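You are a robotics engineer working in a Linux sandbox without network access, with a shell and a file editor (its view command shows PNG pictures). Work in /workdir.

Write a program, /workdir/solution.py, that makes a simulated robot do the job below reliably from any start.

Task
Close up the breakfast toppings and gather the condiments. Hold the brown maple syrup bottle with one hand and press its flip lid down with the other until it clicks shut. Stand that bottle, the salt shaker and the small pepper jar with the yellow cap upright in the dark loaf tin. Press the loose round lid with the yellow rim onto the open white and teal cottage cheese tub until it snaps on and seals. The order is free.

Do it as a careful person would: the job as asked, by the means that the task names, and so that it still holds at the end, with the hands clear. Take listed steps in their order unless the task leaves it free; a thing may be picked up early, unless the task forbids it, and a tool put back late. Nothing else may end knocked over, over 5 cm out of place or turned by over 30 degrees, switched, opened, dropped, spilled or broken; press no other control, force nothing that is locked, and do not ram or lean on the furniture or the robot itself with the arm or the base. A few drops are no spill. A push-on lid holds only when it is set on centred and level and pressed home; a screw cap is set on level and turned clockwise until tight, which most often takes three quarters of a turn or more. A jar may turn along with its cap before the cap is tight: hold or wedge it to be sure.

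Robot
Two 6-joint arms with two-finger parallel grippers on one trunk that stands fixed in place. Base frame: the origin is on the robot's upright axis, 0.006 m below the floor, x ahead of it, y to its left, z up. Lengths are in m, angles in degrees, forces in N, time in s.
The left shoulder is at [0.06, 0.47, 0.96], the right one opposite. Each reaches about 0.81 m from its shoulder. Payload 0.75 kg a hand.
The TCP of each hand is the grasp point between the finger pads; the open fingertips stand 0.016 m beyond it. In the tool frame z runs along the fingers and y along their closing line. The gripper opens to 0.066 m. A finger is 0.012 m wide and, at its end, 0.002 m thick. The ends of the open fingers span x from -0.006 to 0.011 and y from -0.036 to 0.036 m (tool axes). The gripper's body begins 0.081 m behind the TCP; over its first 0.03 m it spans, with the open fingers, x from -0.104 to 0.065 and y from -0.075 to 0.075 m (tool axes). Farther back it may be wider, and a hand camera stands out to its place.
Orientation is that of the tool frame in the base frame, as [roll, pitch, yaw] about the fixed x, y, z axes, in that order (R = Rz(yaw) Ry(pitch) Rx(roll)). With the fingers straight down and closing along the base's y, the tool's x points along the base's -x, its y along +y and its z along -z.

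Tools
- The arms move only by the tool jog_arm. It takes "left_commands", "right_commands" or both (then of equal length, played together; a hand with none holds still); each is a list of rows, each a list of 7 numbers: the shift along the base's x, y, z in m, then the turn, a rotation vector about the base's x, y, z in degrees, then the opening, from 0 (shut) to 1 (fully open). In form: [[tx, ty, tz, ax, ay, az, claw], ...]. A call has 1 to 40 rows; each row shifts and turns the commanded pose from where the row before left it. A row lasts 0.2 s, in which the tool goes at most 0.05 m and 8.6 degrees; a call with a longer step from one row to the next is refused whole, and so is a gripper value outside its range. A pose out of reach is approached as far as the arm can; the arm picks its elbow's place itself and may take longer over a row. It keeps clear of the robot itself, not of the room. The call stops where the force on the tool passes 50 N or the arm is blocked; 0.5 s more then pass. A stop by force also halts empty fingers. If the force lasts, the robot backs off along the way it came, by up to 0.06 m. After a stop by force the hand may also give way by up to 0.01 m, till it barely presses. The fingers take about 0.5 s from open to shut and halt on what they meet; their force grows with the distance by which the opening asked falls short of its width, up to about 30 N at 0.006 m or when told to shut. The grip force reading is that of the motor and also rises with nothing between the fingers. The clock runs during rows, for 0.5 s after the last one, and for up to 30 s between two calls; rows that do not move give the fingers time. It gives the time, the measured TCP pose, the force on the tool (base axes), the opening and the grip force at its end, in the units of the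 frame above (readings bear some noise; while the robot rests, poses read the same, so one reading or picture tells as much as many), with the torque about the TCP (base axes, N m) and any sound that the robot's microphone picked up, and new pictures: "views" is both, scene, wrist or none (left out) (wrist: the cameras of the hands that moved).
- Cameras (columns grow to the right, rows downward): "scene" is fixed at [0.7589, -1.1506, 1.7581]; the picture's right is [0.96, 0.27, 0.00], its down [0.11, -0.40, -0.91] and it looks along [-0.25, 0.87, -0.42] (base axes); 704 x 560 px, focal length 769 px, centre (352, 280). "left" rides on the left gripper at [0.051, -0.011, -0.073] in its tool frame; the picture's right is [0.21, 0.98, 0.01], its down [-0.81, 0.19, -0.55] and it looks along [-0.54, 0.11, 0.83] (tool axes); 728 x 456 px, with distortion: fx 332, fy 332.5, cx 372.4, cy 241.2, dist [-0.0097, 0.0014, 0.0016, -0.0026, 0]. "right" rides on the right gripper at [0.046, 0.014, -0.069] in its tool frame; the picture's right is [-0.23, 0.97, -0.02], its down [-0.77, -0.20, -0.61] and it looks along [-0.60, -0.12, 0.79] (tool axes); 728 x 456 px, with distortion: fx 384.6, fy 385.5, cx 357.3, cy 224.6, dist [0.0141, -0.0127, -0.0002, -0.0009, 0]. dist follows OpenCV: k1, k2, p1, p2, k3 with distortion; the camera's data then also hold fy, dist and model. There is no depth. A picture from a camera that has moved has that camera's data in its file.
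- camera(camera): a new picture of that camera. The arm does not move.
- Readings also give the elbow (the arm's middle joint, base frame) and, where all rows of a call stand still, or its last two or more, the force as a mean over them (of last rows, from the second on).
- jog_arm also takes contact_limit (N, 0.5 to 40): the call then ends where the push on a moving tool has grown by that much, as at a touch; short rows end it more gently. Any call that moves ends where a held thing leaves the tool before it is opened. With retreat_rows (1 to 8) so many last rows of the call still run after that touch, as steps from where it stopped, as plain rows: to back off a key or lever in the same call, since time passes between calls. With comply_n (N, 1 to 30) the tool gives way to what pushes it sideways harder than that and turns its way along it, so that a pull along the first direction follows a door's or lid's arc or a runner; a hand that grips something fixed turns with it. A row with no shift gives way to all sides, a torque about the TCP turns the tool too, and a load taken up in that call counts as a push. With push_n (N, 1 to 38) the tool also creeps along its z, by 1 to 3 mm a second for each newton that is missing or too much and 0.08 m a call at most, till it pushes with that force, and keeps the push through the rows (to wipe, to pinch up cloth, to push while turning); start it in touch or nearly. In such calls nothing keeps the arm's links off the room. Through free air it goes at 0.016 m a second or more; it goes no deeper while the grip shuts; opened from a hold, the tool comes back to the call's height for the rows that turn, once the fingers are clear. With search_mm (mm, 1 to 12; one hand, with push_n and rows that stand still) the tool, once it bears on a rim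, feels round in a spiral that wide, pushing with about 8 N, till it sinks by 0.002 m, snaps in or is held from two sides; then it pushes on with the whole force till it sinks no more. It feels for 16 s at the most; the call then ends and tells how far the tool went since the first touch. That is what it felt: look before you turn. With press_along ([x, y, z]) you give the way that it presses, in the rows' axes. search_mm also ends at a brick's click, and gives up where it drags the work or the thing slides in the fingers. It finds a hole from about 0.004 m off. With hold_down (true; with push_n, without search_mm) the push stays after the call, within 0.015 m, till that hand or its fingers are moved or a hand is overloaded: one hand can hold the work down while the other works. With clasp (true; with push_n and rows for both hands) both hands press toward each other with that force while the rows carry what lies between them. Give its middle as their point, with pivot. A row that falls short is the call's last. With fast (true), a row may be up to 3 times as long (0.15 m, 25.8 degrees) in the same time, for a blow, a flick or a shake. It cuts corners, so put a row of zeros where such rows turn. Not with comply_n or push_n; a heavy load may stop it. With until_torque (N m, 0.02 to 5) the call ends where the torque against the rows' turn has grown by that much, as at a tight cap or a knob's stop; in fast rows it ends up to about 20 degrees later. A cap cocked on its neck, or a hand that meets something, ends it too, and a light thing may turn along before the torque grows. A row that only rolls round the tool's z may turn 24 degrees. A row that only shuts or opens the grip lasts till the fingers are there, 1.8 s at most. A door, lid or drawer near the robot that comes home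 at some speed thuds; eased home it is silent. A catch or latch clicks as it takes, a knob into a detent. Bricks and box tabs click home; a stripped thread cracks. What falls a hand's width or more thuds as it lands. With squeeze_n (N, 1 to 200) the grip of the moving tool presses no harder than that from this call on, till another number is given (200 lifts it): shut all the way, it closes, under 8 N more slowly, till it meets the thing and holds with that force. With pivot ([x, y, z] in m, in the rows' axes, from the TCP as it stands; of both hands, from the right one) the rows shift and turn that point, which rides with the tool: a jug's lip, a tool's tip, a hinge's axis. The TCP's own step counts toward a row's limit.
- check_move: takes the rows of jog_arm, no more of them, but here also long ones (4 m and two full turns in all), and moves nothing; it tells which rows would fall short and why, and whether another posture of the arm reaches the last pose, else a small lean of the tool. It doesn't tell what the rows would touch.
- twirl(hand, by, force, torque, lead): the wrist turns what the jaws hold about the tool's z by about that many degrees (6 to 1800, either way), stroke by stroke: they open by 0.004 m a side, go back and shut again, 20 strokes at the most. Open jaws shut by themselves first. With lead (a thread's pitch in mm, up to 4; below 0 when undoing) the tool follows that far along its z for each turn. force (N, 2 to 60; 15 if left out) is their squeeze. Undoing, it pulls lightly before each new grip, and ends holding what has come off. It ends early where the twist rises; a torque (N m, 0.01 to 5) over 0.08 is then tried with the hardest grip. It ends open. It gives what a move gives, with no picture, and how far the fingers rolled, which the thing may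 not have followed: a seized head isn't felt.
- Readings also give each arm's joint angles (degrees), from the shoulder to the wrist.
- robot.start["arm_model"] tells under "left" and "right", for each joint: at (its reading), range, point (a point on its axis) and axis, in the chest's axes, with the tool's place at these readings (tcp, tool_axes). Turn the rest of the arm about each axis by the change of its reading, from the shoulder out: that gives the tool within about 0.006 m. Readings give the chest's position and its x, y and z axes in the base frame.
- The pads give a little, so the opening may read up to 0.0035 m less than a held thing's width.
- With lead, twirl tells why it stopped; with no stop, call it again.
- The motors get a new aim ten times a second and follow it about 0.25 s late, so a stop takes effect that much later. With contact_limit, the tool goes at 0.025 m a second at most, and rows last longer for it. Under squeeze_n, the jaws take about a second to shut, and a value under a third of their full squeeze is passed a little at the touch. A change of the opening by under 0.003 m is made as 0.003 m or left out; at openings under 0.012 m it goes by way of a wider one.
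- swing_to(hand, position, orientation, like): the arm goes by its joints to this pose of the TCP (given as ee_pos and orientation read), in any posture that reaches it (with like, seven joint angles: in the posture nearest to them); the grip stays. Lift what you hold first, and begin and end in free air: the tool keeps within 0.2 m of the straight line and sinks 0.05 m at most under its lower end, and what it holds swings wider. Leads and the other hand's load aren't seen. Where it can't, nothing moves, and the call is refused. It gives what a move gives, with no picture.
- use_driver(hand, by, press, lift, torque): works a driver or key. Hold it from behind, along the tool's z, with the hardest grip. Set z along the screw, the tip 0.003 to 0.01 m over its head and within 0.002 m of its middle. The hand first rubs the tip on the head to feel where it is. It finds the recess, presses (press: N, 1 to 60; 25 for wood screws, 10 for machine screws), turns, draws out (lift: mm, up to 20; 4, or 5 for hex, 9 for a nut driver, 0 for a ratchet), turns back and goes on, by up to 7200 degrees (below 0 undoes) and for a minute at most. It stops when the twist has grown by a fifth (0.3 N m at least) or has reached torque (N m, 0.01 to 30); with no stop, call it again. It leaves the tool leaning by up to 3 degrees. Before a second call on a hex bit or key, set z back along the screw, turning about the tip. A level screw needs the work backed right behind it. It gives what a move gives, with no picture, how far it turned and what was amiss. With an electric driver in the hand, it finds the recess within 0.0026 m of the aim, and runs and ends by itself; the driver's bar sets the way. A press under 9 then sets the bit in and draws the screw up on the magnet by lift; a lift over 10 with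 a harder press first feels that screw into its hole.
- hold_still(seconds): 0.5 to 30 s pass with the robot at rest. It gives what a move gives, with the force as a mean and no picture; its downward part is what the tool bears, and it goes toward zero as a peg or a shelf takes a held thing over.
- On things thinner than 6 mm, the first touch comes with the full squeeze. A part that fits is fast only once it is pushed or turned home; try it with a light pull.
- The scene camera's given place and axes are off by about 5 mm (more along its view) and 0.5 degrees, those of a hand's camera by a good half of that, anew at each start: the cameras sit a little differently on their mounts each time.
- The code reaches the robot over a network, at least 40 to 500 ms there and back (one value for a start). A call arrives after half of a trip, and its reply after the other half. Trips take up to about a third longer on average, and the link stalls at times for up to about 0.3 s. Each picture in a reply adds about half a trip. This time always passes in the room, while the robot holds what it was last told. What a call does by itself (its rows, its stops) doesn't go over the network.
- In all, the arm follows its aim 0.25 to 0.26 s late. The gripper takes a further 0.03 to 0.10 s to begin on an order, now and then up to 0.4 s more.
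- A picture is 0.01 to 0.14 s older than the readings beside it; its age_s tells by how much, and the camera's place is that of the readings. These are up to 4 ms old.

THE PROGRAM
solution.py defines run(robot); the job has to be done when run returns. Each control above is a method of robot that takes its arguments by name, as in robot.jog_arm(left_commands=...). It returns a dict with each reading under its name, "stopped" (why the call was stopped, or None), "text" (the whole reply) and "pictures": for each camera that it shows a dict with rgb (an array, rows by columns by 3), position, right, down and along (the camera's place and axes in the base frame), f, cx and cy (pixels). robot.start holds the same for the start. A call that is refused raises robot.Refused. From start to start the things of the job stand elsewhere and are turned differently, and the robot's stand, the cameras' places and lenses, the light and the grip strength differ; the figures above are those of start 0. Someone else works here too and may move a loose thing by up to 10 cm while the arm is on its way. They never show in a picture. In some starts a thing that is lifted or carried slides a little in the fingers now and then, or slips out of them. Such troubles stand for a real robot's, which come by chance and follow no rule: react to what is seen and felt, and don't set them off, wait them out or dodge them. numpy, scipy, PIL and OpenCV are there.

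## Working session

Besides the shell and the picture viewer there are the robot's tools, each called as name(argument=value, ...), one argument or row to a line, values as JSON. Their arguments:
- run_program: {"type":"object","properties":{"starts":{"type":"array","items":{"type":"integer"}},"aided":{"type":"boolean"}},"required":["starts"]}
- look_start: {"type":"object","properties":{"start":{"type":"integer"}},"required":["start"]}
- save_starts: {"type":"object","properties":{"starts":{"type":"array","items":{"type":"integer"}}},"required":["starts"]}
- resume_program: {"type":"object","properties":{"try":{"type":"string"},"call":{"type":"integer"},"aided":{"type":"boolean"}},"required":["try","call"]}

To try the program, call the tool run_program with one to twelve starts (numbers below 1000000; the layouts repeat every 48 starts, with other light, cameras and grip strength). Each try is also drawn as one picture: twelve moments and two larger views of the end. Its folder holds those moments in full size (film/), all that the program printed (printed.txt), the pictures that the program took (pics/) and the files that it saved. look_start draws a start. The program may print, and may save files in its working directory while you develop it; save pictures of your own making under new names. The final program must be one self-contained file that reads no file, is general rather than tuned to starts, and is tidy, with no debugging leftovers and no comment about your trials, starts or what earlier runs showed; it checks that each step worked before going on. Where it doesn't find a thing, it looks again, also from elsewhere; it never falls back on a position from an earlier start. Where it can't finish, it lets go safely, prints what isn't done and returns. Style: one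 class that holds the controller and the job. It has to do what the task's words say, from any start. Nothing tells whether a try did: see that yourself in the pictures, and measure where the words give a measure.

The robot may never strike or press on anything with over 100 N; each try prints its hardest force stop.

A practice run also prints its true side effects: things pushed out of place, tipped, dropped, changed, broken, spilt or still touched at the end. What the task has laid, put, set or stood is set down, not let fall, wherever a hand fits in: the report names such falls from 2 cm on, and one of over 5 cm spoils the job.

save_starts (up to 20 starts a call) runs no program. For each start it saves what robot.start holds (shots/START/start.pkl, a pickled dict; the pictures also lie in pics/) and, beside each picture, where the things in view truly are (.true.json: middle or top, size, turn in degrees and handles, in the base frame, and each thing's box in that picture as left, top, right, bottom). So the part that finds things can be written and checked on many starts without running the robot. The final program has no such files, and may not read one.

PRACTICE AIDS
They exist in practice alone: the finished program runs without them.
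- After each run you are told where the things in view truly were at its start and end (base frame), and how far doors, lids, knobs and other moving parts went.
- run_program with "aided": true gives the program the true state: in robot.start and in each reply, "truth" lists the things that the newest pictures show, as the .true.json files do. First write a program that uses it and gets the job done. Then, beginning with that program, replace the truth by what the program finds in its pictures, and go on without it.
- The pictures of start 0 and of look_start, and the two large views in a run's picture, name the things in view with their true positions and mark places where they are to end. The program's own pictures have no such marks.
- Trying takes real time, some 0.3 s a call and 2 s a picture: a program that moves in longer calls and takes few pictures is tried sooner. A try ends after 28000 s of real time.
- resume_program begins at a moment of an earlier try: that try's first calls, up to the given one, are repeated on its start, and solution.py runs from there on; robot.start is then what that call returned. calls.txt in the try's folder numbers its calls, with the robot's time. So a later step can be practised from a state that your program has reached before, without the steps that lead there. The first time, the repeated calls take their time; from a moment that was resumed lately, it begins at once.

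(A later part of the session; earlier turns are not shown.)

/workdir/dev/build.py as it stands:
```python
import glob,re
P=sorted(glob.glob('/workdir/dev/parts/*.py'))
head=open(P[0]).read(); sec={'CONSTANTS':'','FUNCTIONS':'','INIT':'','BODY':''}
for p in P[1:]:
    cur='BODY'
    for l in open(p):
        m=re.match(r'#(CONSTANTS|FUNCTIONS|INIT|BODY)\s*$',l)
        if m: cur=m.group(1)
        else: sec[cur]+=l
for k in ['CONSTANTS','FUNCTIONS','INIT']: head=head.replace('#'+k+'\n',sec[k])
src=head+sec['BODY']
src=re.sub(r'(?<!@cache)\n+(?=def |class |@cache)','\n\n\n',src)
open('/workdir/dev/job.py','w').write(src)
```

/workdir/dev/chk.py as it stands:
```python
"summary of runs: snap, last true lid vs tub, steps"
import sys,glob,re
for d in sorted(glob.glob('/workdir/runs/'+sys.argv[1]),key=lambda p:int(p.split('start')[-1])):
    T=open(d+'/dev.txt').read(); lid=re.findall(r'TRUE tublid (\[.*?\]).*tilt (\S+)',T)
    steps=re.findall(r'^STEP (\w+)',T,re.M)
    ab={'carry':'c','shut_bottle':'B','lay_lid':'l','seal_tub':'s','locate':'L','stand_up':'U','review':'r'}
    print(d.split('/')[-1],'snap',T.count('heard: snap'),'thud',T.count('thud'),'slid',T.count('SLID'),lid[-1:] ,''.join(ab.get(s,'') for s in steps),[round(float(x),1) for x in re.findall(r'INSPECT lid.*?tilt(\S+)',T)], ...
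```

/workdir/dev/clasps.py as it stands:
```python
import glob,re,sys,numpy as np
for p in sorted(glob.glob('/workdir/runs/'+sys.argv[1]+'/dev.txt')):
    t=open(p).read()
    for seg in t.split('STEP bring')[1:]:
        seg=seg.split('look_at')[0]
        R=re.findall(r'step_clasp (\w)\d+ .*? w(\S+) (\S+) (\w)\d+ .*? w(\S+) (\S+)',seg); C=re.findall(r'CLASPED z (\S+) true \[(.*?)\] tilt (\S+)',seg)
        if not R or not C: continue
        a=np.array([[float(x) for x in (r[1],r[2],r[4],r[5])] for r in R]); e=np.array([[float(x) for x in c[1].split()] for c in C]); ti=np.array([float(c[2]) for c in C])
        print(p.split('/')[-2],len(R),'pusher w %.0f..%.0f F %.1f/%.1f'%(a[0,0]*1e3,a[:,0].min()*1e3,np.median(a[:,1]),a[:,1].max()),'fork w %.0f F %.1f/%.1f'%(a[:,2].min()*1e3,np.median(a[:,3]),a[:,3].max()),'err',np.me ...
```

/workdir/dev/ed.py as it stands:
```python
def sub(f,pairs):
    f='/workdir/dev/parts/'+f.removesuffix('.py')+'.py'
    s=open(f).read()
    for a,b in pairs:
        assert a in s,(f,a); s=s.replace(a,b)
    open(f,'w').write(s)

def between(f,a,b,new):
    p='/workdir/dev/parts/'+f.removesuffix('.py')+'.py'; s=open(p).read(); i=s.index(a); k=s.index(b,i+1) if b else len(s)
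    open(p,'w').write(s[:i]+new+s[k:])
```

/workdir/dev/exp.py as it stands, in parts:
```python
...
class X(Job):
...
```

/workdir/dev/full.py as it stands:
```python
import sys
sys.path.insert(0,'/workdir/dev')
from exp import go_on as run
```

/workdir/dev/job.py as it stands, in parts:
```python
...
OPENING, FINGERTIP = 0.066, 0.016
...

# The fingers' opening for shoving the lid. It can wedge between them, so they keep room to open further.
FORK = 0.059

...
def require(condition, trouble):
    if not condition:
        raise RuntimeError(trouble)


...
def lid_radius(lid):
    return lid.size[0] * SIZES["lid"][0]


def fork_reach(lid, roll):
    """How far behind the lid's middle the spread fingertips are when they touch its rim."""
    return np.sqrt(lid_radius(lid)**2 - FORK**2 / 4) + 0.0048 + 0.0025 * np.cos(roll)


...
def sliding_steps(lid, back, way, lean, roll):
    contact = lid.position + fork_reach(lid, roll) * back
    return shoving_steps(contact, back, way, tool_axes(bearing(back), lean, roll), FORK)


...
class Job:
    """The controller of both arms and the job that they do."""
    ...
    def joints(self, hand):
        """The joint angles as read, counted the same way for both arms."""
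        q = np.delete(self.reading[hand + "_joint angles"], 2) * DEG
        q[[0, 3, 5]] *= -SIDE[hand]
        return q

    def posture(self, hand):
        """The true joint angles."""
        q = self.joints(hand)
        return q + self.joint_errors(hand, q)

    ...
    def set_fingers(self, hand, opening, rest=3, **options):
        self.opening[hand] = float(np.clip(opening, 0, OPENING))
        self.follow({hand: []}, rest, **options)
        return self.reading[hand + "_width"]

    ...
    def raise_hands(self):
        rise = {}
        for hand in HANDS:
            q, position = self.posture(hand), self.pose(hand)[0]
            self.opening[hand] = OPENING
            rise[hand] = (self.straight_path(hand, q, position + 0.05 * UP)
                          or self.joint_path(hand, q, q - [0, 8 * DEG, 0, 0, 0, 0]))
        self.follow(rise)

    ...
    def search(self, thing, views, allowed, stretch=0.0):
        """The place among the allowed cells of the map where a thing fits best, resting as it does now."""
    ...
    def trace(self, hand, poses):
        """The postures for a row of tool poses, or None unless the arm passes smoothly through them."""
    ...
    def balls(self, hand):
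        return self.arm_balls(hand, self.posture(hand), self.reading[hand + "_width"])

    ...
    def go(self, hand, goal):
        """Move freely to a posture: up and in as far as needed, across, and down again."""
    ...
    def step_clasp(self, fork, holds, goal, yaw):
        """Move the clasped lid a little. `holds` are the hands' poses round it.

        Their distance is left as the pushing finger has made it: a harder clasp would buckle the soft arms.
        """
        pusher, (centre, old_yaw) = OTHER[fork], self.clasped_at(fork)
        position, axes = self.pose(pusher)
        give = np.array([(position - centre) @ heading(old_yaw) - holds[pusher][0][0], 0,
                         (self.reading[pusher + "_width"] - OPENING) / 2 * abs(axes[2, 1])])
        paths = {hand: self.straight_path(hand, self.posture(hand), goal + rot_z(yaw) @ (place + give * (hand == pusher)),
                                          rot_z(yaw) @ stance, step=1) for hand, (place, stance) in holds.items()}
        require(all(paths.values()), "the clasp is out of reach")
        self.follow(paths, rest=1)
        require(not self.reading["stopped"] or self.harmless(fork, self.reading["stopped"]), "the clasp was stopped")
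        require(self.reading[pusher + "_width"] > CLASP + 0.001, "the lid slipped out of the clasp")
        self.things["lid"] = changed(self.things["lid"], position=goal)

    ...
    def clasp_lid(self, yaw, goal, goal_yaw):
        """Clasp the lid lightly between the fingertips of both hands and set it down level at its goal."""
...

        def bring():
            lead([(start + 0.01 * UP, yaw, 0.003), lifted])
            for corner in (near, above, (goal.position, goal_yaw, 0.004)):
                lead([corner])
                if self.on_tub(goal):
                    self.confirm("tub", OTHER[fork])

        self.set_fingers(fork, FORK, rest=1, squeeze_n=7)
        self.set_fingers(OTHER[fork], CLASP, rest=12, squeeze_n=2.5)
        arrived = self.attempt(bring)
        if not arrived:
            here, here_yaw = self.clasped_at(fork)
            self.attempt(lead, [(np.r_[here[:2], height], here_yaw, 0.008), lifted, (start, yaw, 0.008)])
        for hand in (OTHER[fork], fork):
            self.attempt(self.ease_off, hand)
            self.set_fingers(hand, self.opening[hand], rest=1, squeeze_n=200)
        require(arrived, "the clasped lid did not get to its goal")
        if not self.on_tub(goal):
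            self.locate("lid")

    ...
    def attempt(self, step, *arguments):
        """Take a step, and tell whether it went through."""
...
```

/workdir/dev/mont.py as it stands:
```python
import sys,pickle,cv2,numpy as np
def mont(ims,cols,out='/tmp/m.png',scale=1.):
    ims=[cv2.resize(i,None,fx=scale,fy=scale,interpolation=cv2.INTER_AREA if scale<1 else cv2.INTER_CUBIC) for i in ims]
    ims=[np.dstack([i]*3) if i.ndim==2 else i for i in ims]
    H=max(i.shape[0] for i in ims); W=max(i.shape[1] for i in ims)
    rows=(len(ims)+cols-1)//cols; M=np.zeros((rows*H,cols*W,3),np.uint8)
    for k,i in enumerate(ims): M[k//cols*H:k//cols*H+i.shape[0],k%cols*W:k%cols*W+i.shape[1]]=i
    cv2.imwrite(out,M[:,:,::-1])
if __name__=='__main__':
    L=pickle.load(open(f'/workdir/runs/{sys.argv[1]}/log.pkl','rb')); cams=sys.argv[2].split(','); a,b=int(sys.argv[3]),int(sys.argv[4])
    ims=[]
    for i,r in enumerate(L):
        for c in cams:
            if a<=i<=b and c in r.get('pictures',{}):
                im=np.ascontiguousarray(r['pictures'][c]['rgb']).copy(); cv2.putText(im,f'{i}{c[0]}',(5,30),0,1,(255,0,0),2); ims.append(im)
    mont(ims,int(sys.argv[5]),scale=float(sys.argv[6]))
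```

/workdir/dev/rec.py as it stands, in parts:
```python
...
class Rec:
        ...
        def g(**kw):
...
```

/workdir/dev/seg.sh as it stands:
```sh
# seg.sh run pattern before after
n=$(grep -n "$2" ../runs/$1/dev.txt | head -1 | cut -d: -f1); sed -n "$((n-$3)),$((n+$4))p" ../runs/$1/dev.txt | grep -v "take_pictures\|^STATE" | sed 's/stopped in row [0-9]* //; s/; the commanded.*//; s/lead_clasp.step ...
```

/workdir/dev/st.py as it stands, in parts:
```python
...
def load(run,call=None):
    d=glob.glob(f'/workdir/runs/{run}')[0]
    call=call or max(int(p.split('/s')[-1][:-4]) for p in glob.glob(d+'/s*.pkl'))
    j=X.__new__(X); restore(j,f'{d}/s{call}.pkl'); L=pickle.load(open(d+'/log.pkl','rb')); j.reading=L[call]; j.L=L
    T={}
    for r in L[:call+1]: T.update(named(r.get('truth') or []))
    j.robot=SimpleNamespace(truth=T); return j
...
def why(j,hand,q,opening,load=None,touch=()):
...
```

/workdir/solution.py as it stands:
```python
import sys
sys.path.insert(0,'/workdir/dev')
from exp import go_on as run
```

```bash
cd /workdir/dev && sed -i "s#t.split('clasp_lid/set_fingers')#t.split('STEP bring')#; s#split('clasp_lid/line')#split('look_at')#" clasps.py; python chk.py '07[23]*'; python clasps.py '07[23]*'
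```

```text
072_start1053 snap 1 thud 0 slid 0 [('[0.51, -0.157, 0.907]', '0')] lLllsssr [7.1, 0.5, 0.9] ["the lid slipped out of the clasp')", "the lid slipped out of the clasp')", "the clasped lid did not get to its goal')"] []
073_start1102 snap 1 thud 1 slid 0 [('[0.393, -0.268, 0.922]', '0')] llLllLlLllllssssr [7.4, 4.1, 1.7, 1.0] ['a move fell short: stopped in row 18 (right hand):', "a move fell short: out of reach')", "the fingers missed the lid')"] []
072_start1053 10 pusher w 59..16 F 1.9/2.8 fork w 56 F 18.8/20.6 err [-2.5  0.  -2. ] end [ -1.   1. -57.] tilt 5.0    [0.368, -0.169, 0.808]
072_start1053 41 pusher w 63..30 F 2.5/3.8 fork w 59 F 2.0/2.7 err [-2. -1. -1.] end [-2.  0.  4.] tilt 5.0 P   [0.157, -0.117, 0.837]
073_start1102 35 pusher w 39..34 F 2.3/3.5 fork w 59 F 1.3/2.5 err [7. 7. 2.] end [6. 8. 4.] tilt 4.0 P   [0.163, -0.105, 0.837]
073_start1102 34 pusher w 64..64 F 3.2/5.2 fork w 59 F 2.2/3.2 err [6. 7. 3.] end [6. 7. 6.] tilt 7.0 P   [0.162, -0.104, 0.837]
```

```bash
cd /workdir/dev && sh seg.sh 072_start1053 "STEP bring" 3 34 190 | grep -v TRUE; echo; grep "STEP\|TROUBLE\|PLAN\|LOCATED\|thud" ../runs/073_start1102/dev.txt | grep -v "let_go\|ease_off" | cut -c1-150 | head -30; sh seg.sh 073_start1102 "TROUBLE" 18 8 200
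```

```text
  #139 372.0 lay_lid/clasp_lid/push l5 [0.362, -0.1441, 0.8359] F[-14.0, 26.9, 5.6] w0.066 0.6  
  #140 372.9 lay_lid/clasp_lid/set_fingers r1 [0.3658, -0.2189, 0.8161] F[-6.8, -7.3, 6.4] w0.0592 1.0  
  #141 380.8 lay_lid/clasp_lid/set_fingers l12 [0.3626, -0.1435, 0.8348] F[-17.2, 32.6, 5.7] w0.0628 2.3  
STEP bring []
  #142 382.4 step_clasp l2 [0.3624, -0.1431, 0.8339] F[11.8, -13.7, -2.6] w0.059 1.8 r2 [0.3675, -0.2206, 0.8164] F[6.9, 0.0, -8.3] w0.0568 20.6  
CLASPED z 0.808 true [-2. -2. -3.] tilt 0 w 0.059 1.8
  #143 384.0 step_clasp l2 [0.3614, -0.1397, 0.8311] F[8.8, -11.5, -6.9] w0.0508 1.6 r2 [0.3662, -0.2199, 0.8224] F[0.7, -3.5, -8.9] w0.0564 19.1  
CLASPED z 0.811 true [-3. -1. -4.] tilt 5 w 0.0508 1.6
  #144 385.0 step_clasp l2 [0.3604, -0.1385, 0.8344] F[16.6, -24.4, -7.6] w0.051 2.0 r2 [0.3654, -0.219, 0.8249] F[0.2, -5.0, -9.7] w0.0564 19.4  
CLASPED z 0.815 true [-4. -0. -4.] tilt 4 w 0.051 2.0
  #145 386.1 step_clasp l2 [0.3616, -0.1382, 0.8469] F[11.9, -16.1, -7.9] w0.0512 2.1 r2 [0.367, -0.2193, 0.835] F[-0.2, -5.6, -9.6] w0.0564 19.4  
CLASPED z 0.823 true [-1. -0. -1.] tilt 2 w 0.0512 2.1
  #146 387.2 step_clasp l2 [0.3607, -0.1383, 0.8626] F[15.5, -20.8, -6.8] w0.0512 2.8 r2 [0.3658, -0.2202, 0.8439] F[1.0, -5.5, -10.2] w0.0562 19.1  
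CLASPED z 0.832 true [-3. -0.  1.] tilt 2 w 0.0512 2.8
  #147 388.3 step_clasp l2 [0.3614, -0.1374, 0.8697] F[-0.6, 0.9, -7.9] w0.0512 2.3 r2 [0.3667, -0.2193, 0.8518] F[-0.2, -7.1, -9.6] w0.0562 18.5  
CLASPED z 0.842 true [-2.  1. -0.] tilt 2 w 0.0512 2.3
  #148 389.4 step_clasp l2 [0.361, -0.1368, 0.8779] F[-1.4, 4.1, -9.6] w0.0512 2.5 r2 [0.3666, -0.2186, 0.8639] F[0.2, -7.1, -8.0] w0.056 18.2  
CLASPED z 0.851 true [-4.  2.  0.] tilt 1 w 0.0512 2.5
  #149 391.0 step_clasp l2 [0.3602, -0.1404, 0.8937] F[2.0, -1.8, -7.0] w0.0432 0.0 r2 [0.3651, -0.2148, 0.8723] F[0.1, -1.2, -8.1] w0.0588 0.1  
CLASPED z 0.861 true [ -1.   1. -57.] tilt 0 w 0.0432 0.0
  #150 392.8 step_clasp l2 [0.3503, -0.1384, 0.8827] F[14.9, -25.9, -2.7] w0.0164 0.0 r2 [0.3572, -0.2137, 0.8722] F[12.3, 7.9, -4.5] w0.0588 0.1  
TROUBLE RuntimeError('the lid slipped out of the clasp')
STEP lead_clasp ['right']
  #151 393.9 step_clasp l2 [0.3605, -0.1462, 0.8877] F[-15.3, 24.7, -0.4] w0.0164 0.0 r2 [0.3662, -0.2172, 0.8722] F[-10.5, -6.2, 1.2] w0.0588 0.1  
TROUBLE RuntimeError('the lid slipped out of the clasp')
STEP ease_off ['left']
  #152 395.4 attempt/ease_off/set_fingers l3 [0.3602, -0.1468, 0.8885] F[-15.7, 24.0, -0.5] w0.0244 0.0  
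  #153 397.4 attempt/ease_off/line l7 [0.3583, -0.1215, 0.908] F[14.3, -24.6, -1.5] w0.0244 0.1  
  #154 398.3 lay_lid/clasp_lid/set_fingers l1 [0.3582, -0.1214, 0.9078] F[15.1, -25.2, -1.6] w0.0244 0.1  
STEP ease_off ['right']
  #155 400.0 attempt/ease_off/set_fingers r3 [0.3674, -0.2175, 0.8718] F[-11.7, -5.7, -0.2] w0.0658 0.0  

STEP <lambda> []
STEP lay_lid []
PINCHPLAN 12.1 right [0.2734 0.0855 0.8185] [ -1.5  25.  -90. ]
CLASPPLAN 2.0 [0. 0. 0.] -43
CLASPPLAN to 5.8 [ 0.1606 -0.12    0.833 ] -56
STEP bring []
LOCATED lid [ 0.1587 -0.1101  0.833 ] yaw0 tilt0.0 fit0.77/0.75 s3.0 shift [-1.9  9.9 -0. ]
STEP lay_lid []
PINCHPLAN 0.8 right [ 0.1587 -0.1101  0.833 ] [180.  45.  90.]
  #218 498.8 lower_lid/hover/go r31 [0.3508, -0.2159, 1.0695] F[-1.1, 0.0, 0.3] w0.0 26.4 stopped in row 18 (right hand): the held thing left the tool
TROUBLE RuntimeError('a move fell short: stopped in row 18 (right hand): the held thing left the tool; the commanded pose is now the measured one')
STEP locate ['lid']
LOCATED lid [ 0.2773 -0.2641  0.8185] yaw0 tilt0.0 fit0.73/0.75 s5.3 shift [-54.7 -60.3  -0. ]
STEP lay_lid []
PINCHPLAN 17.1 right [ 0.2642 -0.2638  0.8185] [ 13.5  25.  -90. ]
CLASPPLAN 17.2 [0.0776 0.2898 0.    ] -81
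CLASPPLAN to inf [ 0.3857 -0.2748  0.9186] -119
LOCATED lid [ 0.2647 -0.2626  0.8185] yaw0 tilt0.0 fit0.73/0.75 s3.0 shift [0.5 1.2 0. ]
STEP lay_lid []
PINCHPLAN 12.7 right [ 0.2647 -0.2626  0.8185] [ 13.5  25.  -90. ]
CLASPPLAN 9.1 [0.0776 0.2898 0.    ] -90
CLASPPLAN to inf [ 0.3857 -0.2748  0.9186] -119
TROUBLE RuntimeError('a move fell short: out of reach')
STEP locate ['lid']
LOCATED lid [ 0.2627 -0.2598  0.8185] yaw0 tilt0.0 fit0.68/0.75 s3.0 shift [ 1.7  1.2 -0. ]
STEP lay_lid []
PINCHPLAN 13.3 right [ 0.2627 -0.2598  0.8185] [ 13.5  25.  -90. ]
CLASPPLAN 8.3 [0.0776 0.2898 0.    ] -89
CLASPPLAN to inf [ 0.3857 -0.2748  0.9186] -119
TROUBLE RuntimeError('the fingers missed the lid')
  #208 478.3 line/settle r3 [0.192, -0.0898, 0.837] F[-5.3, -4.6, 2.1] w0.0428 0.1  
  #209 479.5 line/settle r3 [0.1922, -0.0901, 0.837] F[-6.8, -9.0, 0.5] w0.0428 0.1  
  #210 480.3 pinch_lid/line r1 [0.1961, -0.0892, 0.8363] F[-8.5, -11.2, 4.4] w0.0288 0.1  
      TRUE tublid [0.161, -0.105, 0.837] by [-2.  0.  0.] tilt 0 yaw -127.0 
  #211 481.3 pinch_lid/line r2 [0.1966, -0.0904, 0.8423] F[-0.6, -2.1, -9.0] w0.0218 0.0  
      TRUE tublid [0.158, -0.106, 0.841] by [-3. -1.  4.] tilt 4 yaw -127.0 
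  #212 482.5 pinch_lid/line r3 [0.1937, -0.0904, 0.8609] F[1.2, 1.5, -8.5] w0.0168 0.0  
      TRUE tublid [0.153, -0.107, 0.85] by [-5. -1.  9.] tilt 16 yaw -127.0 
  #213 483.4 pinch_lid/line r2 [0.1855, -0.0903, 0.8725] F[9.2, 12.8, -5.7] w0.0118 0.2  
      TRUE tublid [0.145, -0.107, 0.856] by [-8.  0.  6.] tilt 25 yaw -125.0 
  #214 485.4 pinch_lid/line r2 [0.1766, -0.0898, 0.8862] F[-0.8, 0.1, -1.0] w0.0097 1.0 (right hand): the held thing left the tool
      TRUE tublid [0.14, -0.107, 0.863] by [-5.  0.  7.] tilt 36 yaw -121.0 
  #215 486.2 pinch_lid/line r1 [0.1752, -0.0898, 0.8875] F[9.1, 11.4, -3.1] w0.0085 17.5  
  #216 492.2 lay_lid/pinch_lid/set_fingers r3 [0.1744, -0.0902, 0.8884] F[9.6, 12.2, -3.1] w0.0084 17.0  
  #217 493.4 pinch_lid/rise/line r3 [0.173, -0.089, 0.9183] F[-0.8, -1.1, -9.0] w0.0083 16.4  
      TRUE tublid [0.141, -0.106, 0.891] by [ 2.  1. 27.] tilt 43 yaw -118.0 
  #218 498.8 lower_lid/hover/go r31 [0.3508, -0.2159, 1.0695] F[-1.1, 0.0, 0.3] w0.0 26.4 (right hand): the held thing left the tool
      TRUE tublid [0.284, -0.257, 0.823] by [ 143. -151.  -68.] tilt 0 yaw -114.0 
TROUBLE RuntimeError('a move fell short: (right hand): the held thing left the tool
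STEP let_go ['right']
  #219 499.6 attempt/let_go/relax r1 [0.3512, -0.2159, 1.0705] F[-3.2, -0.4, -6.0] w0.0 25.9  
  #220 500.8 attempt/let_go/set_fingers r3 [0.3512, -0.2159, 1.0704] F[0.7, -1.1, -6.1] w0.0 25.3  
  #221 502.0 attempt/let_go/set_fingers r3 [0.3512, -0.2159, 1.0704] F[-0.7, -0.5, -4.1] w0.0 25.2  
  #222 503.2 attempt/let_go/set_fingers r3 [0.3512, -0.2159, 1.0704] F[-0.8, -2.1, -5.1] w0.0 25.6  
STEP let_go ['left']
  #223 504.0 attempt/let_go/relax l1 [0.2678, 0.4675, 1.2427] F[-7.4, 0.6, -13.5] w0.0424 0.1  
```

```bash
cd /workdir/dev && cat > /tmp/p.py <<'E'
import glob,re,numpy as np
out=[]
for p in sorted(glob.glob('/workdir/runs/0[567]*/dev.txt')):
    t=open(p).read()
    for seg in t.split('STEP lay_lid')[1:]:
        s=seg.split('\nSTEP')[0]; m=re.search(r'pinch_lid/set_fingers .*? w(\S+) (\S+)',s)
        if m:
            pl=re.search(r'PINCHPLAN (\S+) (\S+) \[(.*?)\] \[(.*?)\]',s); c=re.search(r'CONFIRM lid.*? s(\S+) shift \[(.*?)\]',s)
            out.append((float(m.group(1)),p.split('/')[-2],'P' if pl and '0.833' in pl.group(3) else '',pl and pl.group(4).split()[1:],'nosee' if c and c.group(2).split()[0] in('0.','-0.') else '','LOST' if re.search(r'TROUBLE.*left the tool',s) else ''))
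print(len(out),np.round(np.percentile([o[0] for o in out if o[0]>.002],[0,25,50,75,90,100])*1e3,1))
for o in sorted(out):
    if o[0]>.0074 or o[-1] or o[2]: print(*o)
for r in ('067_start1093','063_start1022','064_start1040'):
    t=open(f'/workdir/runs/{r}/dev.txt').read()
    print(r,' '.join(x[1] for x in re.findall(r'step_clasp l\d+ .*? r\d+ .*? w(\S+) (\S+)',t)))
E
python /tmp/p.py
```

```text
71 [4.2 6.5 7.1 7.7 8.4 9. ]
0.0 069_start1069 P ['38.', '-90.']  
0.0 069_start1069 P ['38.', '90.'] nosee 
0.006 063_start1003 P ['45.', '90.']  
0.006 072_start1053 P ['45.', '-90.']  
0.0061 064_start1031 P ['45.', '-90.']  
0.0061 064_start1040 P ['45.', '90.']  
0.0062 064_start1045 P ['45.', '-90.']  
0.0063 057_start37 P ['45.', '-90.']  
0.0064 061_start19 P ['38.', '-90.']  
0.0068 064_start1026 P ['38.', '-90.']  
0.007 056_start12 P ['45.', '-90.']  
0.007 063_start1020 P ['45.', '-90.']  
0.0071 064_start1006 P ['45.', '90.']  
0.0071 067_start1093 P ['45.', '-90.']  
0.0071 073_start1102 P ['45.', '90.']  
0.0072 067_start1074 P ['38.', '-90.']  
0.0075 064_start1033 P ['38.', '-90.']  
0.0076 061_start17  ['45.', '-90.']  
0.0076 063_start1001  ['45.', '-90.']  
0.0076 064_start1015  ['45.', '-90.']  
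0.0077 067_start1058  ['55.', '90.']  
0.0077 071_start1069 P ['38.', '90.']  
0.0078 062_start21  ['45.', '-90.']  
0.0078 062_start28  ['45.', '-90.']  
0.0078 065_start1009  ['45.', '90.'] nosee 
0.0081 058_start0  ['45.', '90.']  
0.0081 062_start29  ['45.', '-90.']  
0.0081 062_start34  ['45.', '-90.']  
0.0082 062_start33  ['45.', '90.']  
0.0083 058_start9  ['45.', '90.']  
0.0084 062_start36  ['45.', '90.'] nosee 
0.0084 064_start1010  ['45.', '90.']  
0.0084 073_start1102 P ['45.', '90.']  LOST
0.0085 061_start8  ['45.', '-90.']  
0.0086 060_start15  ['45.', '90.']  
0.0086 063_start1007  ['45.', '-90.']  
0.009 064_start1009  ['45.', '-90.']  
067_start1093 29.8 28.6 27.1 26.4 25.6 25.5 25.0 24.7 24.6 24.3 24.1 24.4 24.4 23.7 23.8 24.3 23.8 23.9 23.9 24.1 23.3 23.1 22.5 21.6 2.4 1.6 1.9 1.3 1.6 0.8 1.7 0.7 1.4 1.0 1.3
063_start1022 0.5 0.5 0.6 0.7 1.1 0.1 0.1 0.7 0.6 0.7 0.8 0.9 1.5 1.0 1.1 1.6 1.8 2.2 24.6 24.5 23.6 0.9 1.4 1.7 1.6 1.5 1.2 1.3 2.1 1.1 0.8 1.8 0.7 1.0 0.9 2.2 1.5 0.9 1.5
064_start1040 1.2 0.7 0.9 1.4 1.6 1.5 11.4 9.9 9.2 8.5 7.9 7.3 7.5 7.0 7.2 6.8 7.2 6.5 6.6 6.4 6.1 6.4 6.1 6.6 6.2 6.0 6.1 6.1 6.0 3.8 3.0 3.9 3.7 3.8 3.4
```

```bash
cd /workdir/dev && cat > /tmp/e.py <<'E'
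from ed import *
sub('80_lid',[('''            self.opening[hand] = OPENING
            self.go(hand, self.trace(hand, [steps[0][:2]])[0])
        for hand, steps in clasping''','''            self.opening[hand] = FORK - 0.008
            self.go(hand, self.trace(hand, [steps[0][:2]])[0])
        for hand, steps in clasping''')])
E
PYTHONPATH=.:$PYTHONPATH python /tmp/e.py && sh devsol.sh;  echo /workdir/runs/067_start1053/s126.pkl > resume.txt; cat devsol.sh; cat >> exp.py <<'E'
if os.path.exists('/workdir/dev/stop_after_clasp'):
    def _c(s,*a):
        try: Job.clasp_lid(s,*a)
        finally: raise Quit
    X.clasp_lid=_c
E
touch stop_after_clasp
```

```text
cd /workdir/dev && python build.py && cp full.py ../solution.py
```

resume_program(
  try="067_start1053",
  call=126,
  aided=true,
)

```text
start 1053: the program ran to its end; ended at 454 s after 68 calls; force stops 0; side effects: yoghurt/cap is still touched; picture: runs/074_start1053/film.png
truly, at the start (base frame, m): maple flavor bottle middle [0.341, 0.095, 0.882], turned 145.0 degrees; maple flavor bottle flip lid middle [0.324, 0.072, 0.977], turned to 115.8 degrees (shut 0.0, open 150.0); loaf tin top [0.579, 0.119, 0.808], turned 37.0 degrees; spice jar middle [0.363, 0.001, 0.851], turned 99.0 degrees; salt shaker middle [0.429, 0.328, 0.843], turned -70.0 degrees; dairy tub middle [0.511, -0.158, 0.855], turned -103.0 degrees; lid middle [0.363, 0.001, 0.893], turned 99.0 degrees; lid middle [0.373, -0.209, 0.808], turned -94.0 degrees; loaf tin middle [0.579, 0.119, 0.837], turned 37.0 degrees; cereal bowl middle [0.539, -0.314, 0.838], turned -54.0 degrees
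truly, at the end (base frame, m): maple flavor bottle middle [0.535, 0.09, 0.886], turned 97.0 degrees; maple flavor bottle flip lid middle [0.535, 0.09, 0.969], turned to -0.0 degrees (shut 0.0, open 150.0); spice jar middle [0.581, 0.119, 0.855], turned 93.0 degrees; salt shaker middle [0.629, 0.153, 0.847], turned -171.0 degrees; dairy tub middle [0.511, -0.158, 0.855], turned -103.0 degrees; lid middle [0.16, -0.115, 0.837], turned -74.0 degrees
truly, parts that move: maple flavor bottle flip lid turns from 0 (shut) to 150 (open) degrees: 115.8 at the start, -0 to 115.8 on the way, -0 at the end
gave up (dev)
```

```bash
cd /workdir/dev && python clasps.py '074*'
```

```text
074_start1053 41 pusher w 56..45 F 2.1/3.5 fork w 56 F 1.2/19.5 err [-2.  0. -1.] end [-2.  1.  5.] tilt 6.0 P   [0.16, -0.115, 0.837]
```

```bash
cd /workdir/dev && cat > /tmp/e.py <<'E'
from ed import *
sub('80_lid',[('''            self.opening[hand] = FORK - 0.008
''','''            self.opening[hand] = OPENING
'''),('''        self.set_fingers(fork, FORK, rest=1, squeeze_n=7)
''',''),
('''        require(all(paths.values()), "the clasp is out of reach")
''','''        require(all(paths.values()), "the clasp is out of reach")
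        if self.reading[fork + "_grasp_force"] > 10:
            self.opening[fork] = FORK + 0.0035
'''),
('''            self.attempt(self.ease_off, hand)
            self.set_fingers(hand, self.opening[hand], rest=1, squeeze_n=200)
''','''            self.attempt(self.ease_off, hand)
        self.set_fingers(OTHER[fork], self.opening[OTHER[fork]], squeeze_n=200)
''')])
E
PYTHONPATH=.:$PYTHONPATH python /tmp/e.py && sh devsol.sh
```

```text
(no output)
```

resume_program(
  try="067_start1053",
  call=126,
  aided=true,
)

```text
start 1053: the program ran to its end; ended at 402 s after 29 calls; force stops 0; side effects: none; picture: runs/075_start1053/film.png
truly, at the start (base frame, m): maple flavor bottle middle [0.341, 0.095, 0.882], turned 145.0 degrees; maple flavor bottle flip lid middle [0.324, 0.072, 0.977], turned to 115.8 degrees (shut 0.0, open 150.0); loaf tin top [0.579, 0.119, 0.808], turned 37.0 degrees; spice jar middle [0.363, 0.001, 0.851], turned 99.0 degrees; salt shaker middle [0.429, 0.328, 0.843], turned -70.0 degrees; dairy tub middle [0.511, -0.158, 0.855], turned -103.0 degrees; lid middle [0.363, 0.001, 0.893], turned 99.0 degrees; lid middle [0.373, -0.209, 0.808], turned -94.0 degrees; loaf tin middle [0.579, 0.119, 0.837], turned 37.0 degrees; cereal bowl middle [0.539, -0.314, 0.838], turned -54.0 degrees
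truly, at the end (base frame, m): maple flavor bottle middle [0.535, 0.09, 0.886], turned 97.0 degrees; maple flavor bottle flip lid middle [0.535, 0.09, 0.969], turned to -0.0 degrees (shut 0.0, open 150.0); spice jar middle [0.581, 0.119, 0.855], turned 93.0 degrees; salt shaker middle [0.629, 0.153, 0.847], turned -171.0 degrees; dairy tub middle [0.511, -0.158, 0.855], turned -103.0 degrees; lid middle [0.369, -0.166, 0.808], turned -98.0 degrees; cereal bowl middle [0.539, -0.314, 0.838], turned -54.0 degrees; flour ramekin middle [0.317, -0.494, 0.826], turned -75.0 degrees; lid middle [0.581, 0.119, 0.897], turned 93.0 degrees; loaf tin middle [0.579, 0.119, 0.837], turned 37.0 degrees; butter pack middle [0.686, -0.434, 0.823], turned -66.0 degrees
truly, parts that move: maple flavor bottle flip lid turns from 0 (shut) to 150 (open) degrees: 115.8 at the start, -0 to 115.8 on the way, -0 at the end
Trouble: the lid slipped out of the clasp
Trouble: the lid slipped out of the clasp
gave up (dev)
```

```bash
cd /workdir/dev && echo /workdir/runs/067_start1093/s99.pkl > resume.txt
```

```text
(no output)
```

resume_program(
  try="067_start1093",
  call=99,
  aided=true,
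)

```text
start 1093: the program ran to its end; ended at 329 s after 21 calls; force stops 0; side effects: none; picture: runs/076_start1093/film.png
truly, at the start (base frame, m): maple flavor bottle middle [0.275, 0.08, 0.877], turned 61.0 degrees; maple flavor bottle flip lid middle [0.246, 0.096, 0.965], turned to 138.4 degrees (shut 0.0, open 150.0); loaf tin top [0.48, 0.173, 0.805], turned -34.0 degrees; spice jar middle [0.275, 0.188, 0.847], turned 66.0 degrees; salt shaker middle [0.401, -0.095, 0.842], turned -59.0 degrees; dairy tub middle [0.557, -0.174, 0.851], turned 5.0 degrees; lid middle [0.275, 0.188, 0.888], turned 66.0 degrees; lid middle [0.318, -0.211, 0.805], turned -97.0 degrees; loaf tin middle [0.48, 0.173, 0.833], turned -34.0 degrees; rolling pin middle [0.285, 0.481, 0.824], turned -102.0 degrees
truly, at the end (base frame, m): maple flavor bottle middle [0.439, 0.202, 0.881], turned 25.0 degrees; maple flavor bottle flip lid middle [0.439, 0.202, 0.962], turned to -0.0 degrees (shut 0.0, open 150.0); loaf tin top [0.48, 0.173, 0.804], turned -34.0 degrees; spice jar middle [0.482, 0.173, 0.851], turned 112.0 degrees; salt shaker middle [0.533, 0.136, 0.846], turned -93.0 degrees; dairy tub middle [0.557, -0.174, 0.851], turned 5.0 degrees; lid middle [0.325, -0.22, 0.805], turned -100.0 degrees; cereal bowl middle [0.595, -0.332, 0.834], turned -130.0 degrees; flour ramekin middle [0.391, -0.592, 0.822], turned -129.0 degrees; lid middle [0.482, 0.173, 0.892], turned 112.0 degrees; loaf tin middle [0.48, 0.173, 0.833], turned -34.0 degrees
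truly, parts that move: maple flavor bottle flip lid turns from 0 (shut) to 150 (open) degrees: 138.4 at the start, -0 to 138.4 on the way, -0 at the end
Trouble: the lid slipped out of the clasp
Trouble: the lid slipped out of the clasp
gave up (dev)
```

```bash
cd /workdir/dev && python clasps.py '07[56]*'; for r in ../runs/07[456]*; do grep step_clasp $r/dev.txt | sed 's/.* r[0-9]* \[.*\] w0.0\([0-9]*\) \([0-9.]*\).*/\1:\2/' | tr '\n' ' '; echo; done
```

```text
075_start1053 9 pusher w 58..16 F 2.3/2.9 fork w 58 F 0.8/22.7 err [-2. -1. -4.] end [ -0.   4. -48.] tilt 5.0    [0.369, -0.166, 0.808]
076_start1093 4 pusher w 37..16 F 1.5/1.6 fork w 55 F 0.5/16.9 err [-4.5  0.  -5. ] end [-5. -2. -7.] tilt 2.0    [0.325, -0.22, 0.805]
592:0.5 592:0.9 592:0.8 592:0.3 592:0.4 592:1.1 594:0.5 594:1.7 596:1.3 596:1.3 596:1.5 596:1.5 566:19.5 564:18.6 564:18.9 564:18.7 564:18.8 562:18.8 562:18.2 596:1.7 594:1.3 594:1.2 594:1.2 594:1.7 594:1.0 594:1.7 594:1.0 594:1.1 594:0.6 594:1.5 592:1.2 592:0.9 592:0.5 592:1.3 592:0.8 592:1.2 592:0.9 594:1.4 596:1.3 596:0.8 592:0.8 
592:1.1 592:1.1 592:0.8 594:0.8 594:1.3 576:22.7 628:0.1 628:0.1 628:0.0 
547:16.9 622:0.5 622:0.5 622:0.5 
```

```bash
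cd /workdir/dev && cat > /tmp/e.py <<'E'
from ed import *
sub('80_lid',[('''        if self.reading[fork + "_grasp_force"] > 10:
            self.opening[fork] = FORK + 0.0035
''',''),
('''# The fingers' opening for shoving the lid. It can wedge between them, so they keep room to open further.
FORK = 0.059''','''# The fingers' opening for shoving the lid, in lid radii: narrow enough for it not to wedge between them.
FORK = 1.12'''),
('np.sqrt(lid_radius(lid)**2 - FORK**2 / 4)','lid_radius(lid) * np.sqrt(1 - FORK**2 / 4)'),
('lean, roll), FORK)','lean, roll), FORK * lid_radius(lid))')])
E
PYTHONPATH=.:$PYTHONPATH python /tmp/e.py && sh devsol.sh; grep -n FORK job.py
```

```text
128:FORK = 1.12
451:    return lid_radius(lid) * np.sqrt(1 - FORK**2 / 4) + 0.0048 + 0.0025 * np.cos(roll)
467:    return shoving_steps(contact, back, way, tool_axes(bearing(back), lean, roll), FORK * lid_radius(lid))
```

resume_program(
  try="067_start1093",
  call=99,
  aided=true,
)

```text
start 1093: the program ran to its end; ended at 333 s after 25 calls; force stops 1, the hardest at 50 N; side effects: none; picture: runs/077_start1093/film.png
truly, at the start (base frame, m): maple flavor bottle middle [0.275, 0.08, 0.877], turned 61.0 degrees; maple flavor bottle flip lid middle [0.246, 0.096, 0.965], turned to 138.4 degrees (shut 0.0, open 150.0); loaf tin top [0.48, 0.173, 0.805], turned -34.0 degrees; spice jar middle [0.275, 0.188, 0.847], turned 66.0 degrees; salt shaker middle [0.401, -0.095, 0.842], turned -59.0 degrees; dairy tub middle [0.557, -0.174, 0.851], turned 5.0 degrees; lid middle [0.275, 0.188, 0.888], turned 66.0 degrees; lid middle [0.318, -0.211, 0.805], turned -97.0 degrees; loaf tin middle [0.48, 0.173, 0.833], turned -34.0 degrees; rolling pin middle [0.285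, 0.481, 0.824], turned -102.0 degrees
truly, at the end (base frame, m): maple flavor bottle middle [0.439, 0.202, 0.881], turned 25.0 degrees; maple flavor bottle flip lid middle [0.439, 0.202, 0.962], turned to -0.0 degrees (shut 0.0, open 150.0); loaf tin top [0.48, 0.173, 0.804], turned -34.0 degrees; spice jar middle [0.482, 0.173, 0.851], turned 112.0 degrees; salt shaker middle [0.533, 0.136, 0.846], turned -93.0 degrees; dairy tub middle [0.557, -0.174, 0.851], turned 5.0 degrees; lid middle [0.328, -0.224, 0.805], turned -97.0 degrees; cereal bowl middle [0.595, -0.332, 0.834], turned -130.0 degrees; flour ramekin middle [0.391, -0.592, 0.822], turned -129.0 degrees; lid middle [0.482, 0.173, 0.892], turned 112.0 degrees; loaf tin middle [0.48, 0.173, 0.833], turned -34.0 degrees
truly, parts that move: maple flavor bottle flip lid turns from 0 (shut) to 150 (open) degrees: 138.4 at the start, -0 to 138.4 on the way, -0 at the end
Trouble: the clasp was stopped
Trouble: the lid slipped out of the clasp
gave up (dev)
```

```bash
cd /workdir/dev && echo /workdir/runs/067_start1053/s126.pkl > resume.txt
```

```text
(no output)
```

resume_program(
  try="067_start1053",
  call=126,
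  aided=true,
)

```text
start 1053: the program ran to its end; ended at 451 s after 65 calls; force stops 0; side effects: yoghurt/cap is still touched; picture: runs/078_start1053/film.png
truly, at the start (base frame, m): maple flavor bottle middle [0.341, 0.095, 0.882], turned 145.0 degrees; maple flavor bottle flip lid middle [0.324, 0.072, 0.977], turned to 115.8 degrees (shut 0.0, open 150.0); loaf tin top [0.579, 0.119, 0.808], turned 37.0 degrees; spice jar middle [0.363, 0.001, 0.851], turned 99.0 degrees; salt shaker middle [0.429, 0.328, 0.843], turned -70.0 degrees; dairy tub middle [0.511, -0.158, 0.855], turned -103.0 degrees; lid middle [0.363, 0.001, 0.893], turned 99.0 degrees; lid middle [0.373, -0.209, 0.808], turned -94.0 degrees; loaf tin middle [0.579, 0.119, 0.837], turned 37.0 degrees; cereal bowl middle [0.539, -0.314, 0.838], turned -54.0 degrees
truly, at the end (base frame, m): maple flavor bottle middle [0.535, 0.09, 0.886], turned 97.0 degrees; maple flavor bottle flip lid middle [0.535, 0.09, 0.969], turned to -0.0 degrees (shut 0.0, open 150.0); spice jar middle [0.581, 0.119, 0.855], turned 93.0 degrees; salt shaker middle [0.629, 0.153, 0.847], turned -171.0 degrees; dairy tub middle [0.511, -0.158, 0.855], turned -103.0 degrees; lid middle [0.157, -0.118, 0.837], turned -71.0 degrees
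truly, parts that move: maple flavor bottle flip lid turns from 0 (shut) to 150 (open) degrees: 115.8 at the start, -0 to 115.8 on the way, -0 at the end
gave up (dev)
```

```bash
cd /workdir/dev && python clasps.py '07[78]*'; for r in ../runs/07[78]*; do grep step_clasp $r/dev.txt | sed 's/.* r[0-9]* \[.*\] w0.0\([0-9]*\) \([0-9.]*\).*/\1:\2/' | tr '\n' ' '; echo; done
```

```text
077_start1093 8 pusher w 41..17 F 1.9/2.9 fork w 50 F 1.1/2.0 err [-5.   3.5 -5.5] end [ -6.   5. -12.] tilt 17.0    [0.328, -0.224, 0.805]
078_start1053 41 pusher w 51..29 F 2.3/3.1 fork w 52 F 0.7/1.4 err [-4.  0. -1.] end [-3. -1.  4.] tilt 5.0 P   [0.157, -0.118, 0.837]
503:1.5 507:2.0 507:1.6 503:1.7 503:0.7 503:0.4 5:0.0 5:0.0 
522:0.7 52:0.4 522:0.2 522:0.4 52:0.1 522:0.2 522:1.4 522:0.9 522:0.7 522:0.3 522:0.5 522:0.3 522:0.8 522:0.4 522:0.8 522:0.4 522:0.6 522:0.9 522:1.3 522:1.1 522:0.6 522:1.3 522:0.8 522:0.3 522:0.7 522:0.7 522:0.5 522:0.2 522:0.8 522:0.9 522:0.3 522:0.8 522:0.0 522:1.1 522:0.5 522:1.2 522:0.8 522:0.4 522:0.7 522:1.0 522:1.3 
```

```bash
cd /workdir/dev && sh seg.sh 077_start1093 "PINCHPLAN" 0 42 200
```

```text
PINCHPLAN 15.2 right [ 0.2705 -0.3649  0.8001] [-12.35  25.   -90.  ]
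CLASPPLAN 1.1 [0. 0. 0.] -66
CLASPPLAN to 5.1 [ 0.1619 -0.12    0.833 ] -56
  #100 282.2 _c/clasp_lid/go r17 [0.3293, -0.2767, 0.8811] F[0.6, -1.4, 5.9] w0.066 0.1  
  #101 289.7 _c/clasp_lid/go l33 [0.2894, -0.1809, 0.9081] F[-7.2, 26.6, 0.7] w0.066 0.1  
CONFIRM lid [ 0.3222 -0.2123  0.8001] yaw0 tilt0.0 fit0.81/0.81 s10.7 shift [-0.4  0.   0. ]
  #103 293.5 touch_down/line r9 [0.341, -0.2695, 0.8334] F[1.8, 1.6, 6.7] w0.05 0.1  
  #104 294.9 touch_down/line r3 [0.3417, -0.2703, 0.817] F[0.6, 1.0, 6.2] w0.05 0.1  
  #105 296.9 clasp_lid/touch_down/push r6 [0.3417, -0.2703, 0.8168] F[1.2, 0.6, 7.1] w0.0503 0.8  
  #106 298.6 _c/clasp_lid/push r5 [0.3424, -0.2684, 0.8165] F[-2.7, -14.5, 6.5] w0.0507 2.3  
  #107 301.1 touch_down/line l9 [0.2902, -0.1844, 0.8595] F[-7.7, 22.9, 3.9] w0.066 0.1  
  #108 302.4 touch_down/line l3 [0.2917, -0.1844, 0.8399] F[0.9, -5.2, 5.4] w0.066 0.0  
  #109 304.4 clasp_lid/touch_down/push l6 [0.2919, -0.184, 0.8372] F[-1.0, 3.9, 9.6] w0.066 0.9  
  #110 306.1 _c/clasp_lid/push l5 [0.2967, -0.1963, 0.8372] F[-11.0, 31.2, 3.7] w0.066 0.3  
      TRUE tublid [0.319, -0.214, 0.805] by [ 1. -3.  0.] tilt 0 yaw -97.0 
  #111 314.0 _c/clasp_lid/set_fingers l12 [0.2964, -0.1953, 0.8334] F[-4.2, 10.5, 4.0] w0.0452 2.0  
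      TRUE tublid [0.323, -0.219, 0.805] by [ 4. -5.  0.] tilt 0 yaw -98.0 
STEP bring []
  #112 315.7 step_clasp l2 [0.2953, -0.1938, 0.8319] F[4.4, -19.3, -0.5] w0.0411 2.1 r2 [0.343, -0.2678, 0.8206] F[4.7, -10.0, -9.3] w0.0503 1.5  
      TRUE tublid [0.323, -0.219, 0.808] by [0. 0. 3.] tilt 3 yaw -98.0 
CLASPED z 0.804 true [-5.  2. -1.] tilt 3 w 0.0411 2.1
  #113 316.8 step_clasp l2 [0.2955, -0.1935, 0.8316] F[-3.4, 5.2, -2.5] w0.0411 1.9 r2 [0.3428, -0.2677, 0.8229] F[3.7, -9.7, -10.1] w0.0507 2.0  
      TRUE tublid [0.323, -0.219, 0.809] by [0. 0. 1.] tilt 5 yaw -98.0 
CLASPED z 0.808 true [-5.  3. -3.] tilt 5 w 0.0411 1.9
  #114 317.9 step_clasp l2 [0.2955, -0.1934, 0.8318] F[7.5, -26.1, -4.8] w0.0411 2.5 r2 [0.3421, -0.2674, 0.8277] F[2.4, -8.0, -9.2] w0.0507 1.6  
      TRUE tublid [0.323, -0.218, 0.811] by [0. 1. 2.] tilt 8 yaw -99.0 
CLASPED z 0.811 true [-4.  4. -4.] tilt 8 w 0.0411 2.5
  #115 319.1 step_clasp l2 [0.2958, -0.192, 0.8385] F[6.7, -24.3, -9.4] w0.0411 2.9 r2 [0.3417, -0.2659, 0.8373] F[2.2, -6.8, -10.1] w0.0503 1.7  
      TRUE tublid [0.323, -0.217, 0.82] by [0. 1. 9.] tilt 10 yaw -99.0 
CLASPED z 0.822 true [-5.  3. -7.] tilt 10 w 0.0411 2.9
  #116 320.7 step_clasp l2 [0.2955, -0.1909, 0.8428] F[1.8, -14.0, -15.4] w0.0374 1.9 r2 [0.3416, -0.2652, 0.8475] F[2.4, -2.4, -8.4] w0.0503 0.7  
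      TRUE tublid [0.322, -0.216, 0.828] by [-1.  1.  8.] tilt 14 yaw -99.0 
CLASPED z 0.832 true [-6.  5. -8.] tilt 14 w 0.0374 1.9
  #117 321.8 step_clasp l2 [0.2962, -0.1913, 0.8462] F[7.5, -30.4, -23.7] w0.0371 1.2 r2 [0.3411, -0.2657, 0.8553] F[2.0, -1.8, -9.4] w0.0503 0.4  
      TRUE tublid [0.322, -0.216, 0.834] by [0. 0. 6.] tilt 17 yaw -100.0 
CLASPED z 0.842 true [ -6.   5. -12.] tilt 17 w 0.0371 1.2
  #118 322.9 step_clasp l2 [0.2988, -0.1908, 0.8509] F[6.0, -19.8, 1.6] w0.0296 0.0 r2 [0.3445, -0.2674, 0.8658] F[2.5, 0.6, 6.2] w0.05 0.0 (left hand): the force on the tool passed its limit at 50 N 
      TRUE tublid [0.328, -0.222, 0.813] by [  6.  -6. -21.] tilt 1 yaw -98.0 
TROUBLE RuntimeError('the clasp was stopped')
STEP lead_clasp ['right']
  #119 324.2 step_clasp l2 [0.2966, -0.19, 0.8746] F[3.2, -8.5, -6.2] w0.0167 0.0 r2 [0.3432, -0.2683, 0.8688] F[-1.2, -1.2, -9.1] w0.05 0.0  ['stops so far: 1, the hardest at 50 N']
      TRUE tublid [0.328, -0.224, 0.805] by [ 0. -2. -8.] tilt 0 yaw -97.0 
```

```bash
cd /workdir/dev && export OMP_NUM_THREADS=1 OPENBLAS_NUM_THREADS=1; cat > /tmp/p.py <<'E'
from st import *
for run,rng in (('077_start1093',range(110,120)),('067_start1093',range(110,122))):
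    j=load(run,99)
    for k in rng:
        j.reading=j.L[k]; a,b=j.balls('left'),j.balls('right'); g=cdist(a[:,:3],b[:,:3])-a[:,3:]-b[:,3]
        print(k,(j.joints('left')/DEG).round(1),j.reading['left_ee_pos'][2],j.reading['left_contact_force'],j.reading['left_moment'],round(g.min()*1e3),why(j,'left',j.posture('left'),j.reading['left_width'],touch=['lid','counter'])[:2])
E
PYTHONPATH=.:$PYTHONPATH python /tmp/p.py
```

```text
110 [-71.9  58.1  47.9   9.8  32.7 -95.2] 0.8372 [-11.0, 31.2, 3.7] [-0.27, -0.14, -0.09] 23 [(39, 'counter', 48), (66, 'platform', 54)]
111 [-71.9  58.4  47.7   9.7  33.1 -95.2] 0.8334 [-4.2, 10.5, 4.0] [0.23, 0.0, -0.04] 34 [(36, 'counter', 48), (65, 'platform', 54)]
112 [-72.   57.9  49.1  10.2  32.1 -95.4] 0.8319 [4.4, -19.3, -0.5] [0.3, 0.04, -0.03] 36 [(34, 'counter', 48), (63, 'platform', 54)]
113 [-71.8  57.9  49.1   9.2  32.2 -94.6] 0.8316 [-3.4, 5.2, -2.5] [-0.04, -0.07, -0.06] 36 [(34, 'counter', 48), (64, 'platform', 54)]
114 [-72.   57.9  49.1  10.   32.2 -95.7] 0.8318 [7.5, -26.1, -4.8] [0.14, 0.2, -0.03] 35 [(34, 'counter', 48), (62, 'platform', 54)]
115 [-71.9  57.1  49.1   9.5  33.2 -94.5] 0.8385 [6.7, -24.3, -9.4] [-0.25, -0.11, -0.1] 33 [(42, 'counter', 48), (66, 'platform', 54)]
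116 [-71.8  56.7  48.9   8.7  34.4 -93.7] 0.8428 [1.8, -14.0, -15.4] [0.04, -0.07, -0.02] 32 [(47, 'counter', 48), (67, 'platform', 54)]
117 [-71.8  56.7  48.1   8.7  35.4 -93.7] 0.8462 [7.5, -30.4, -23.7] [-0.31, -0.14, -0.08] 31 [(51, 'counter', 48), (69, 'platform', 54)]
118 [-71.7  56.7  47.    9.2  36.8 -94.5] 0.8509 [6.0, -19.8, 1.6] [0.49, 0.01, 0.07] 32 [(56, 'counter', 48), (73, 'platform', 54)]
119 [-71.9  54.3  47.4   9.1  38.3 -94.2] 0.8746 [3.2, -8.5, -6.2] [-0.34, -0.14, -0.08] 35 [(79, 'counter', 48), (83, 'platform', 54)]
110 [-71.9  57.7  48.2   9.9  33.5 -95.4] 0.837 [-15.6, 45.2, 8.7] [0.21, 0.02, -0.06] 12 [(41, 'counter', 48), (66, 'platform', 54)]
111 [-71.9  57.8  48.2  10.4  33.6 -95.8] 0.8361 [-11.0, 36.0, 8.0] [0.33, 0.21, -0.01] 14 [(40, 'counter', 48), (66, 'platform', 54)]
112 [-71.8  57.6  48.7   9.6  33.1 -95. ] 0.8355 [3.5, -8.5, -2.8] [0.04, 0.06, -0.04] 18 [(39, 'counter', 48), (66, 'platform', 54)]
113 [-71.8  57.6  48.8   9.6  33.4 -95. ] 0.8349 [7.2, -20.5, -5.0] [-0.34, -0.08, -0.09] 20 [(39, 'counter', 48), (65, 'platform', 54)]
114 [-71.8  57.3  49.7   9.8  33.3 -95.2] 0.8324 [10.8, -31.6, -7.4] [0.24, 0.12, 0.03] 25 [(37, 'counter', 48), (64, 'platform', 54)]
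115 [-71.9  56.3  50.4   9.9  33.5 -95.4] 0.8393 [10.4, -29.6, -7.6] [0.42, 0.0, 0.03] 28 [(43, 'counter', 48), (65, 'platform', 54)]
116 [-71.9  54.3  51.5   9.7  33.2 -95.2] 0.8555 [9.5, -28.4, -6.4] [0.39, 0.19, 0.02] 26 [(58, 'counter', 48), (71, 'platform', 54)]
117 [-71.9  53.8  50.9   9.6  34.3 -95.1] 0.8635 [-2.3, 8.2, -9.4] [-0.25, -0.08, -0.1] 26 [(66, 'counter', 48), (75, 'platform', 54)]
118 [-72.   53.3  50.1   9.9  36.1 -95.2] 0.8719 [1.9, -0.3, -9.1] [-0.2, 0.01, -0.09] 28 [(75, 'counter', 48), (80, 'platform', 54)]
119 [-72.   52.3  50.    9.4  37.1 -94.6] 0.8822 [2.7, -7.6, -7.9] [0.11, -0.14, -0.06] 27 [(86, 'counter', 48), (86, 'platform', 54)]
120 [-71.9  51.5  49.3   9.4  38.7 -94.6] 0.8944 [-0.5, 7.6, -10.5] [-0.24, -0.08, -0.08] 27 [(95, 'platform', 54), (97, 'counter', 48)]
121 [-72.7  49.7  52.2  10.6  37.9 -97.2] 0.896 [9.8, -29.9, -1.2] [0.65, 0.26, 0.1] 27 [(90, 'platform', 54), (100, 'counter', 48)]
```

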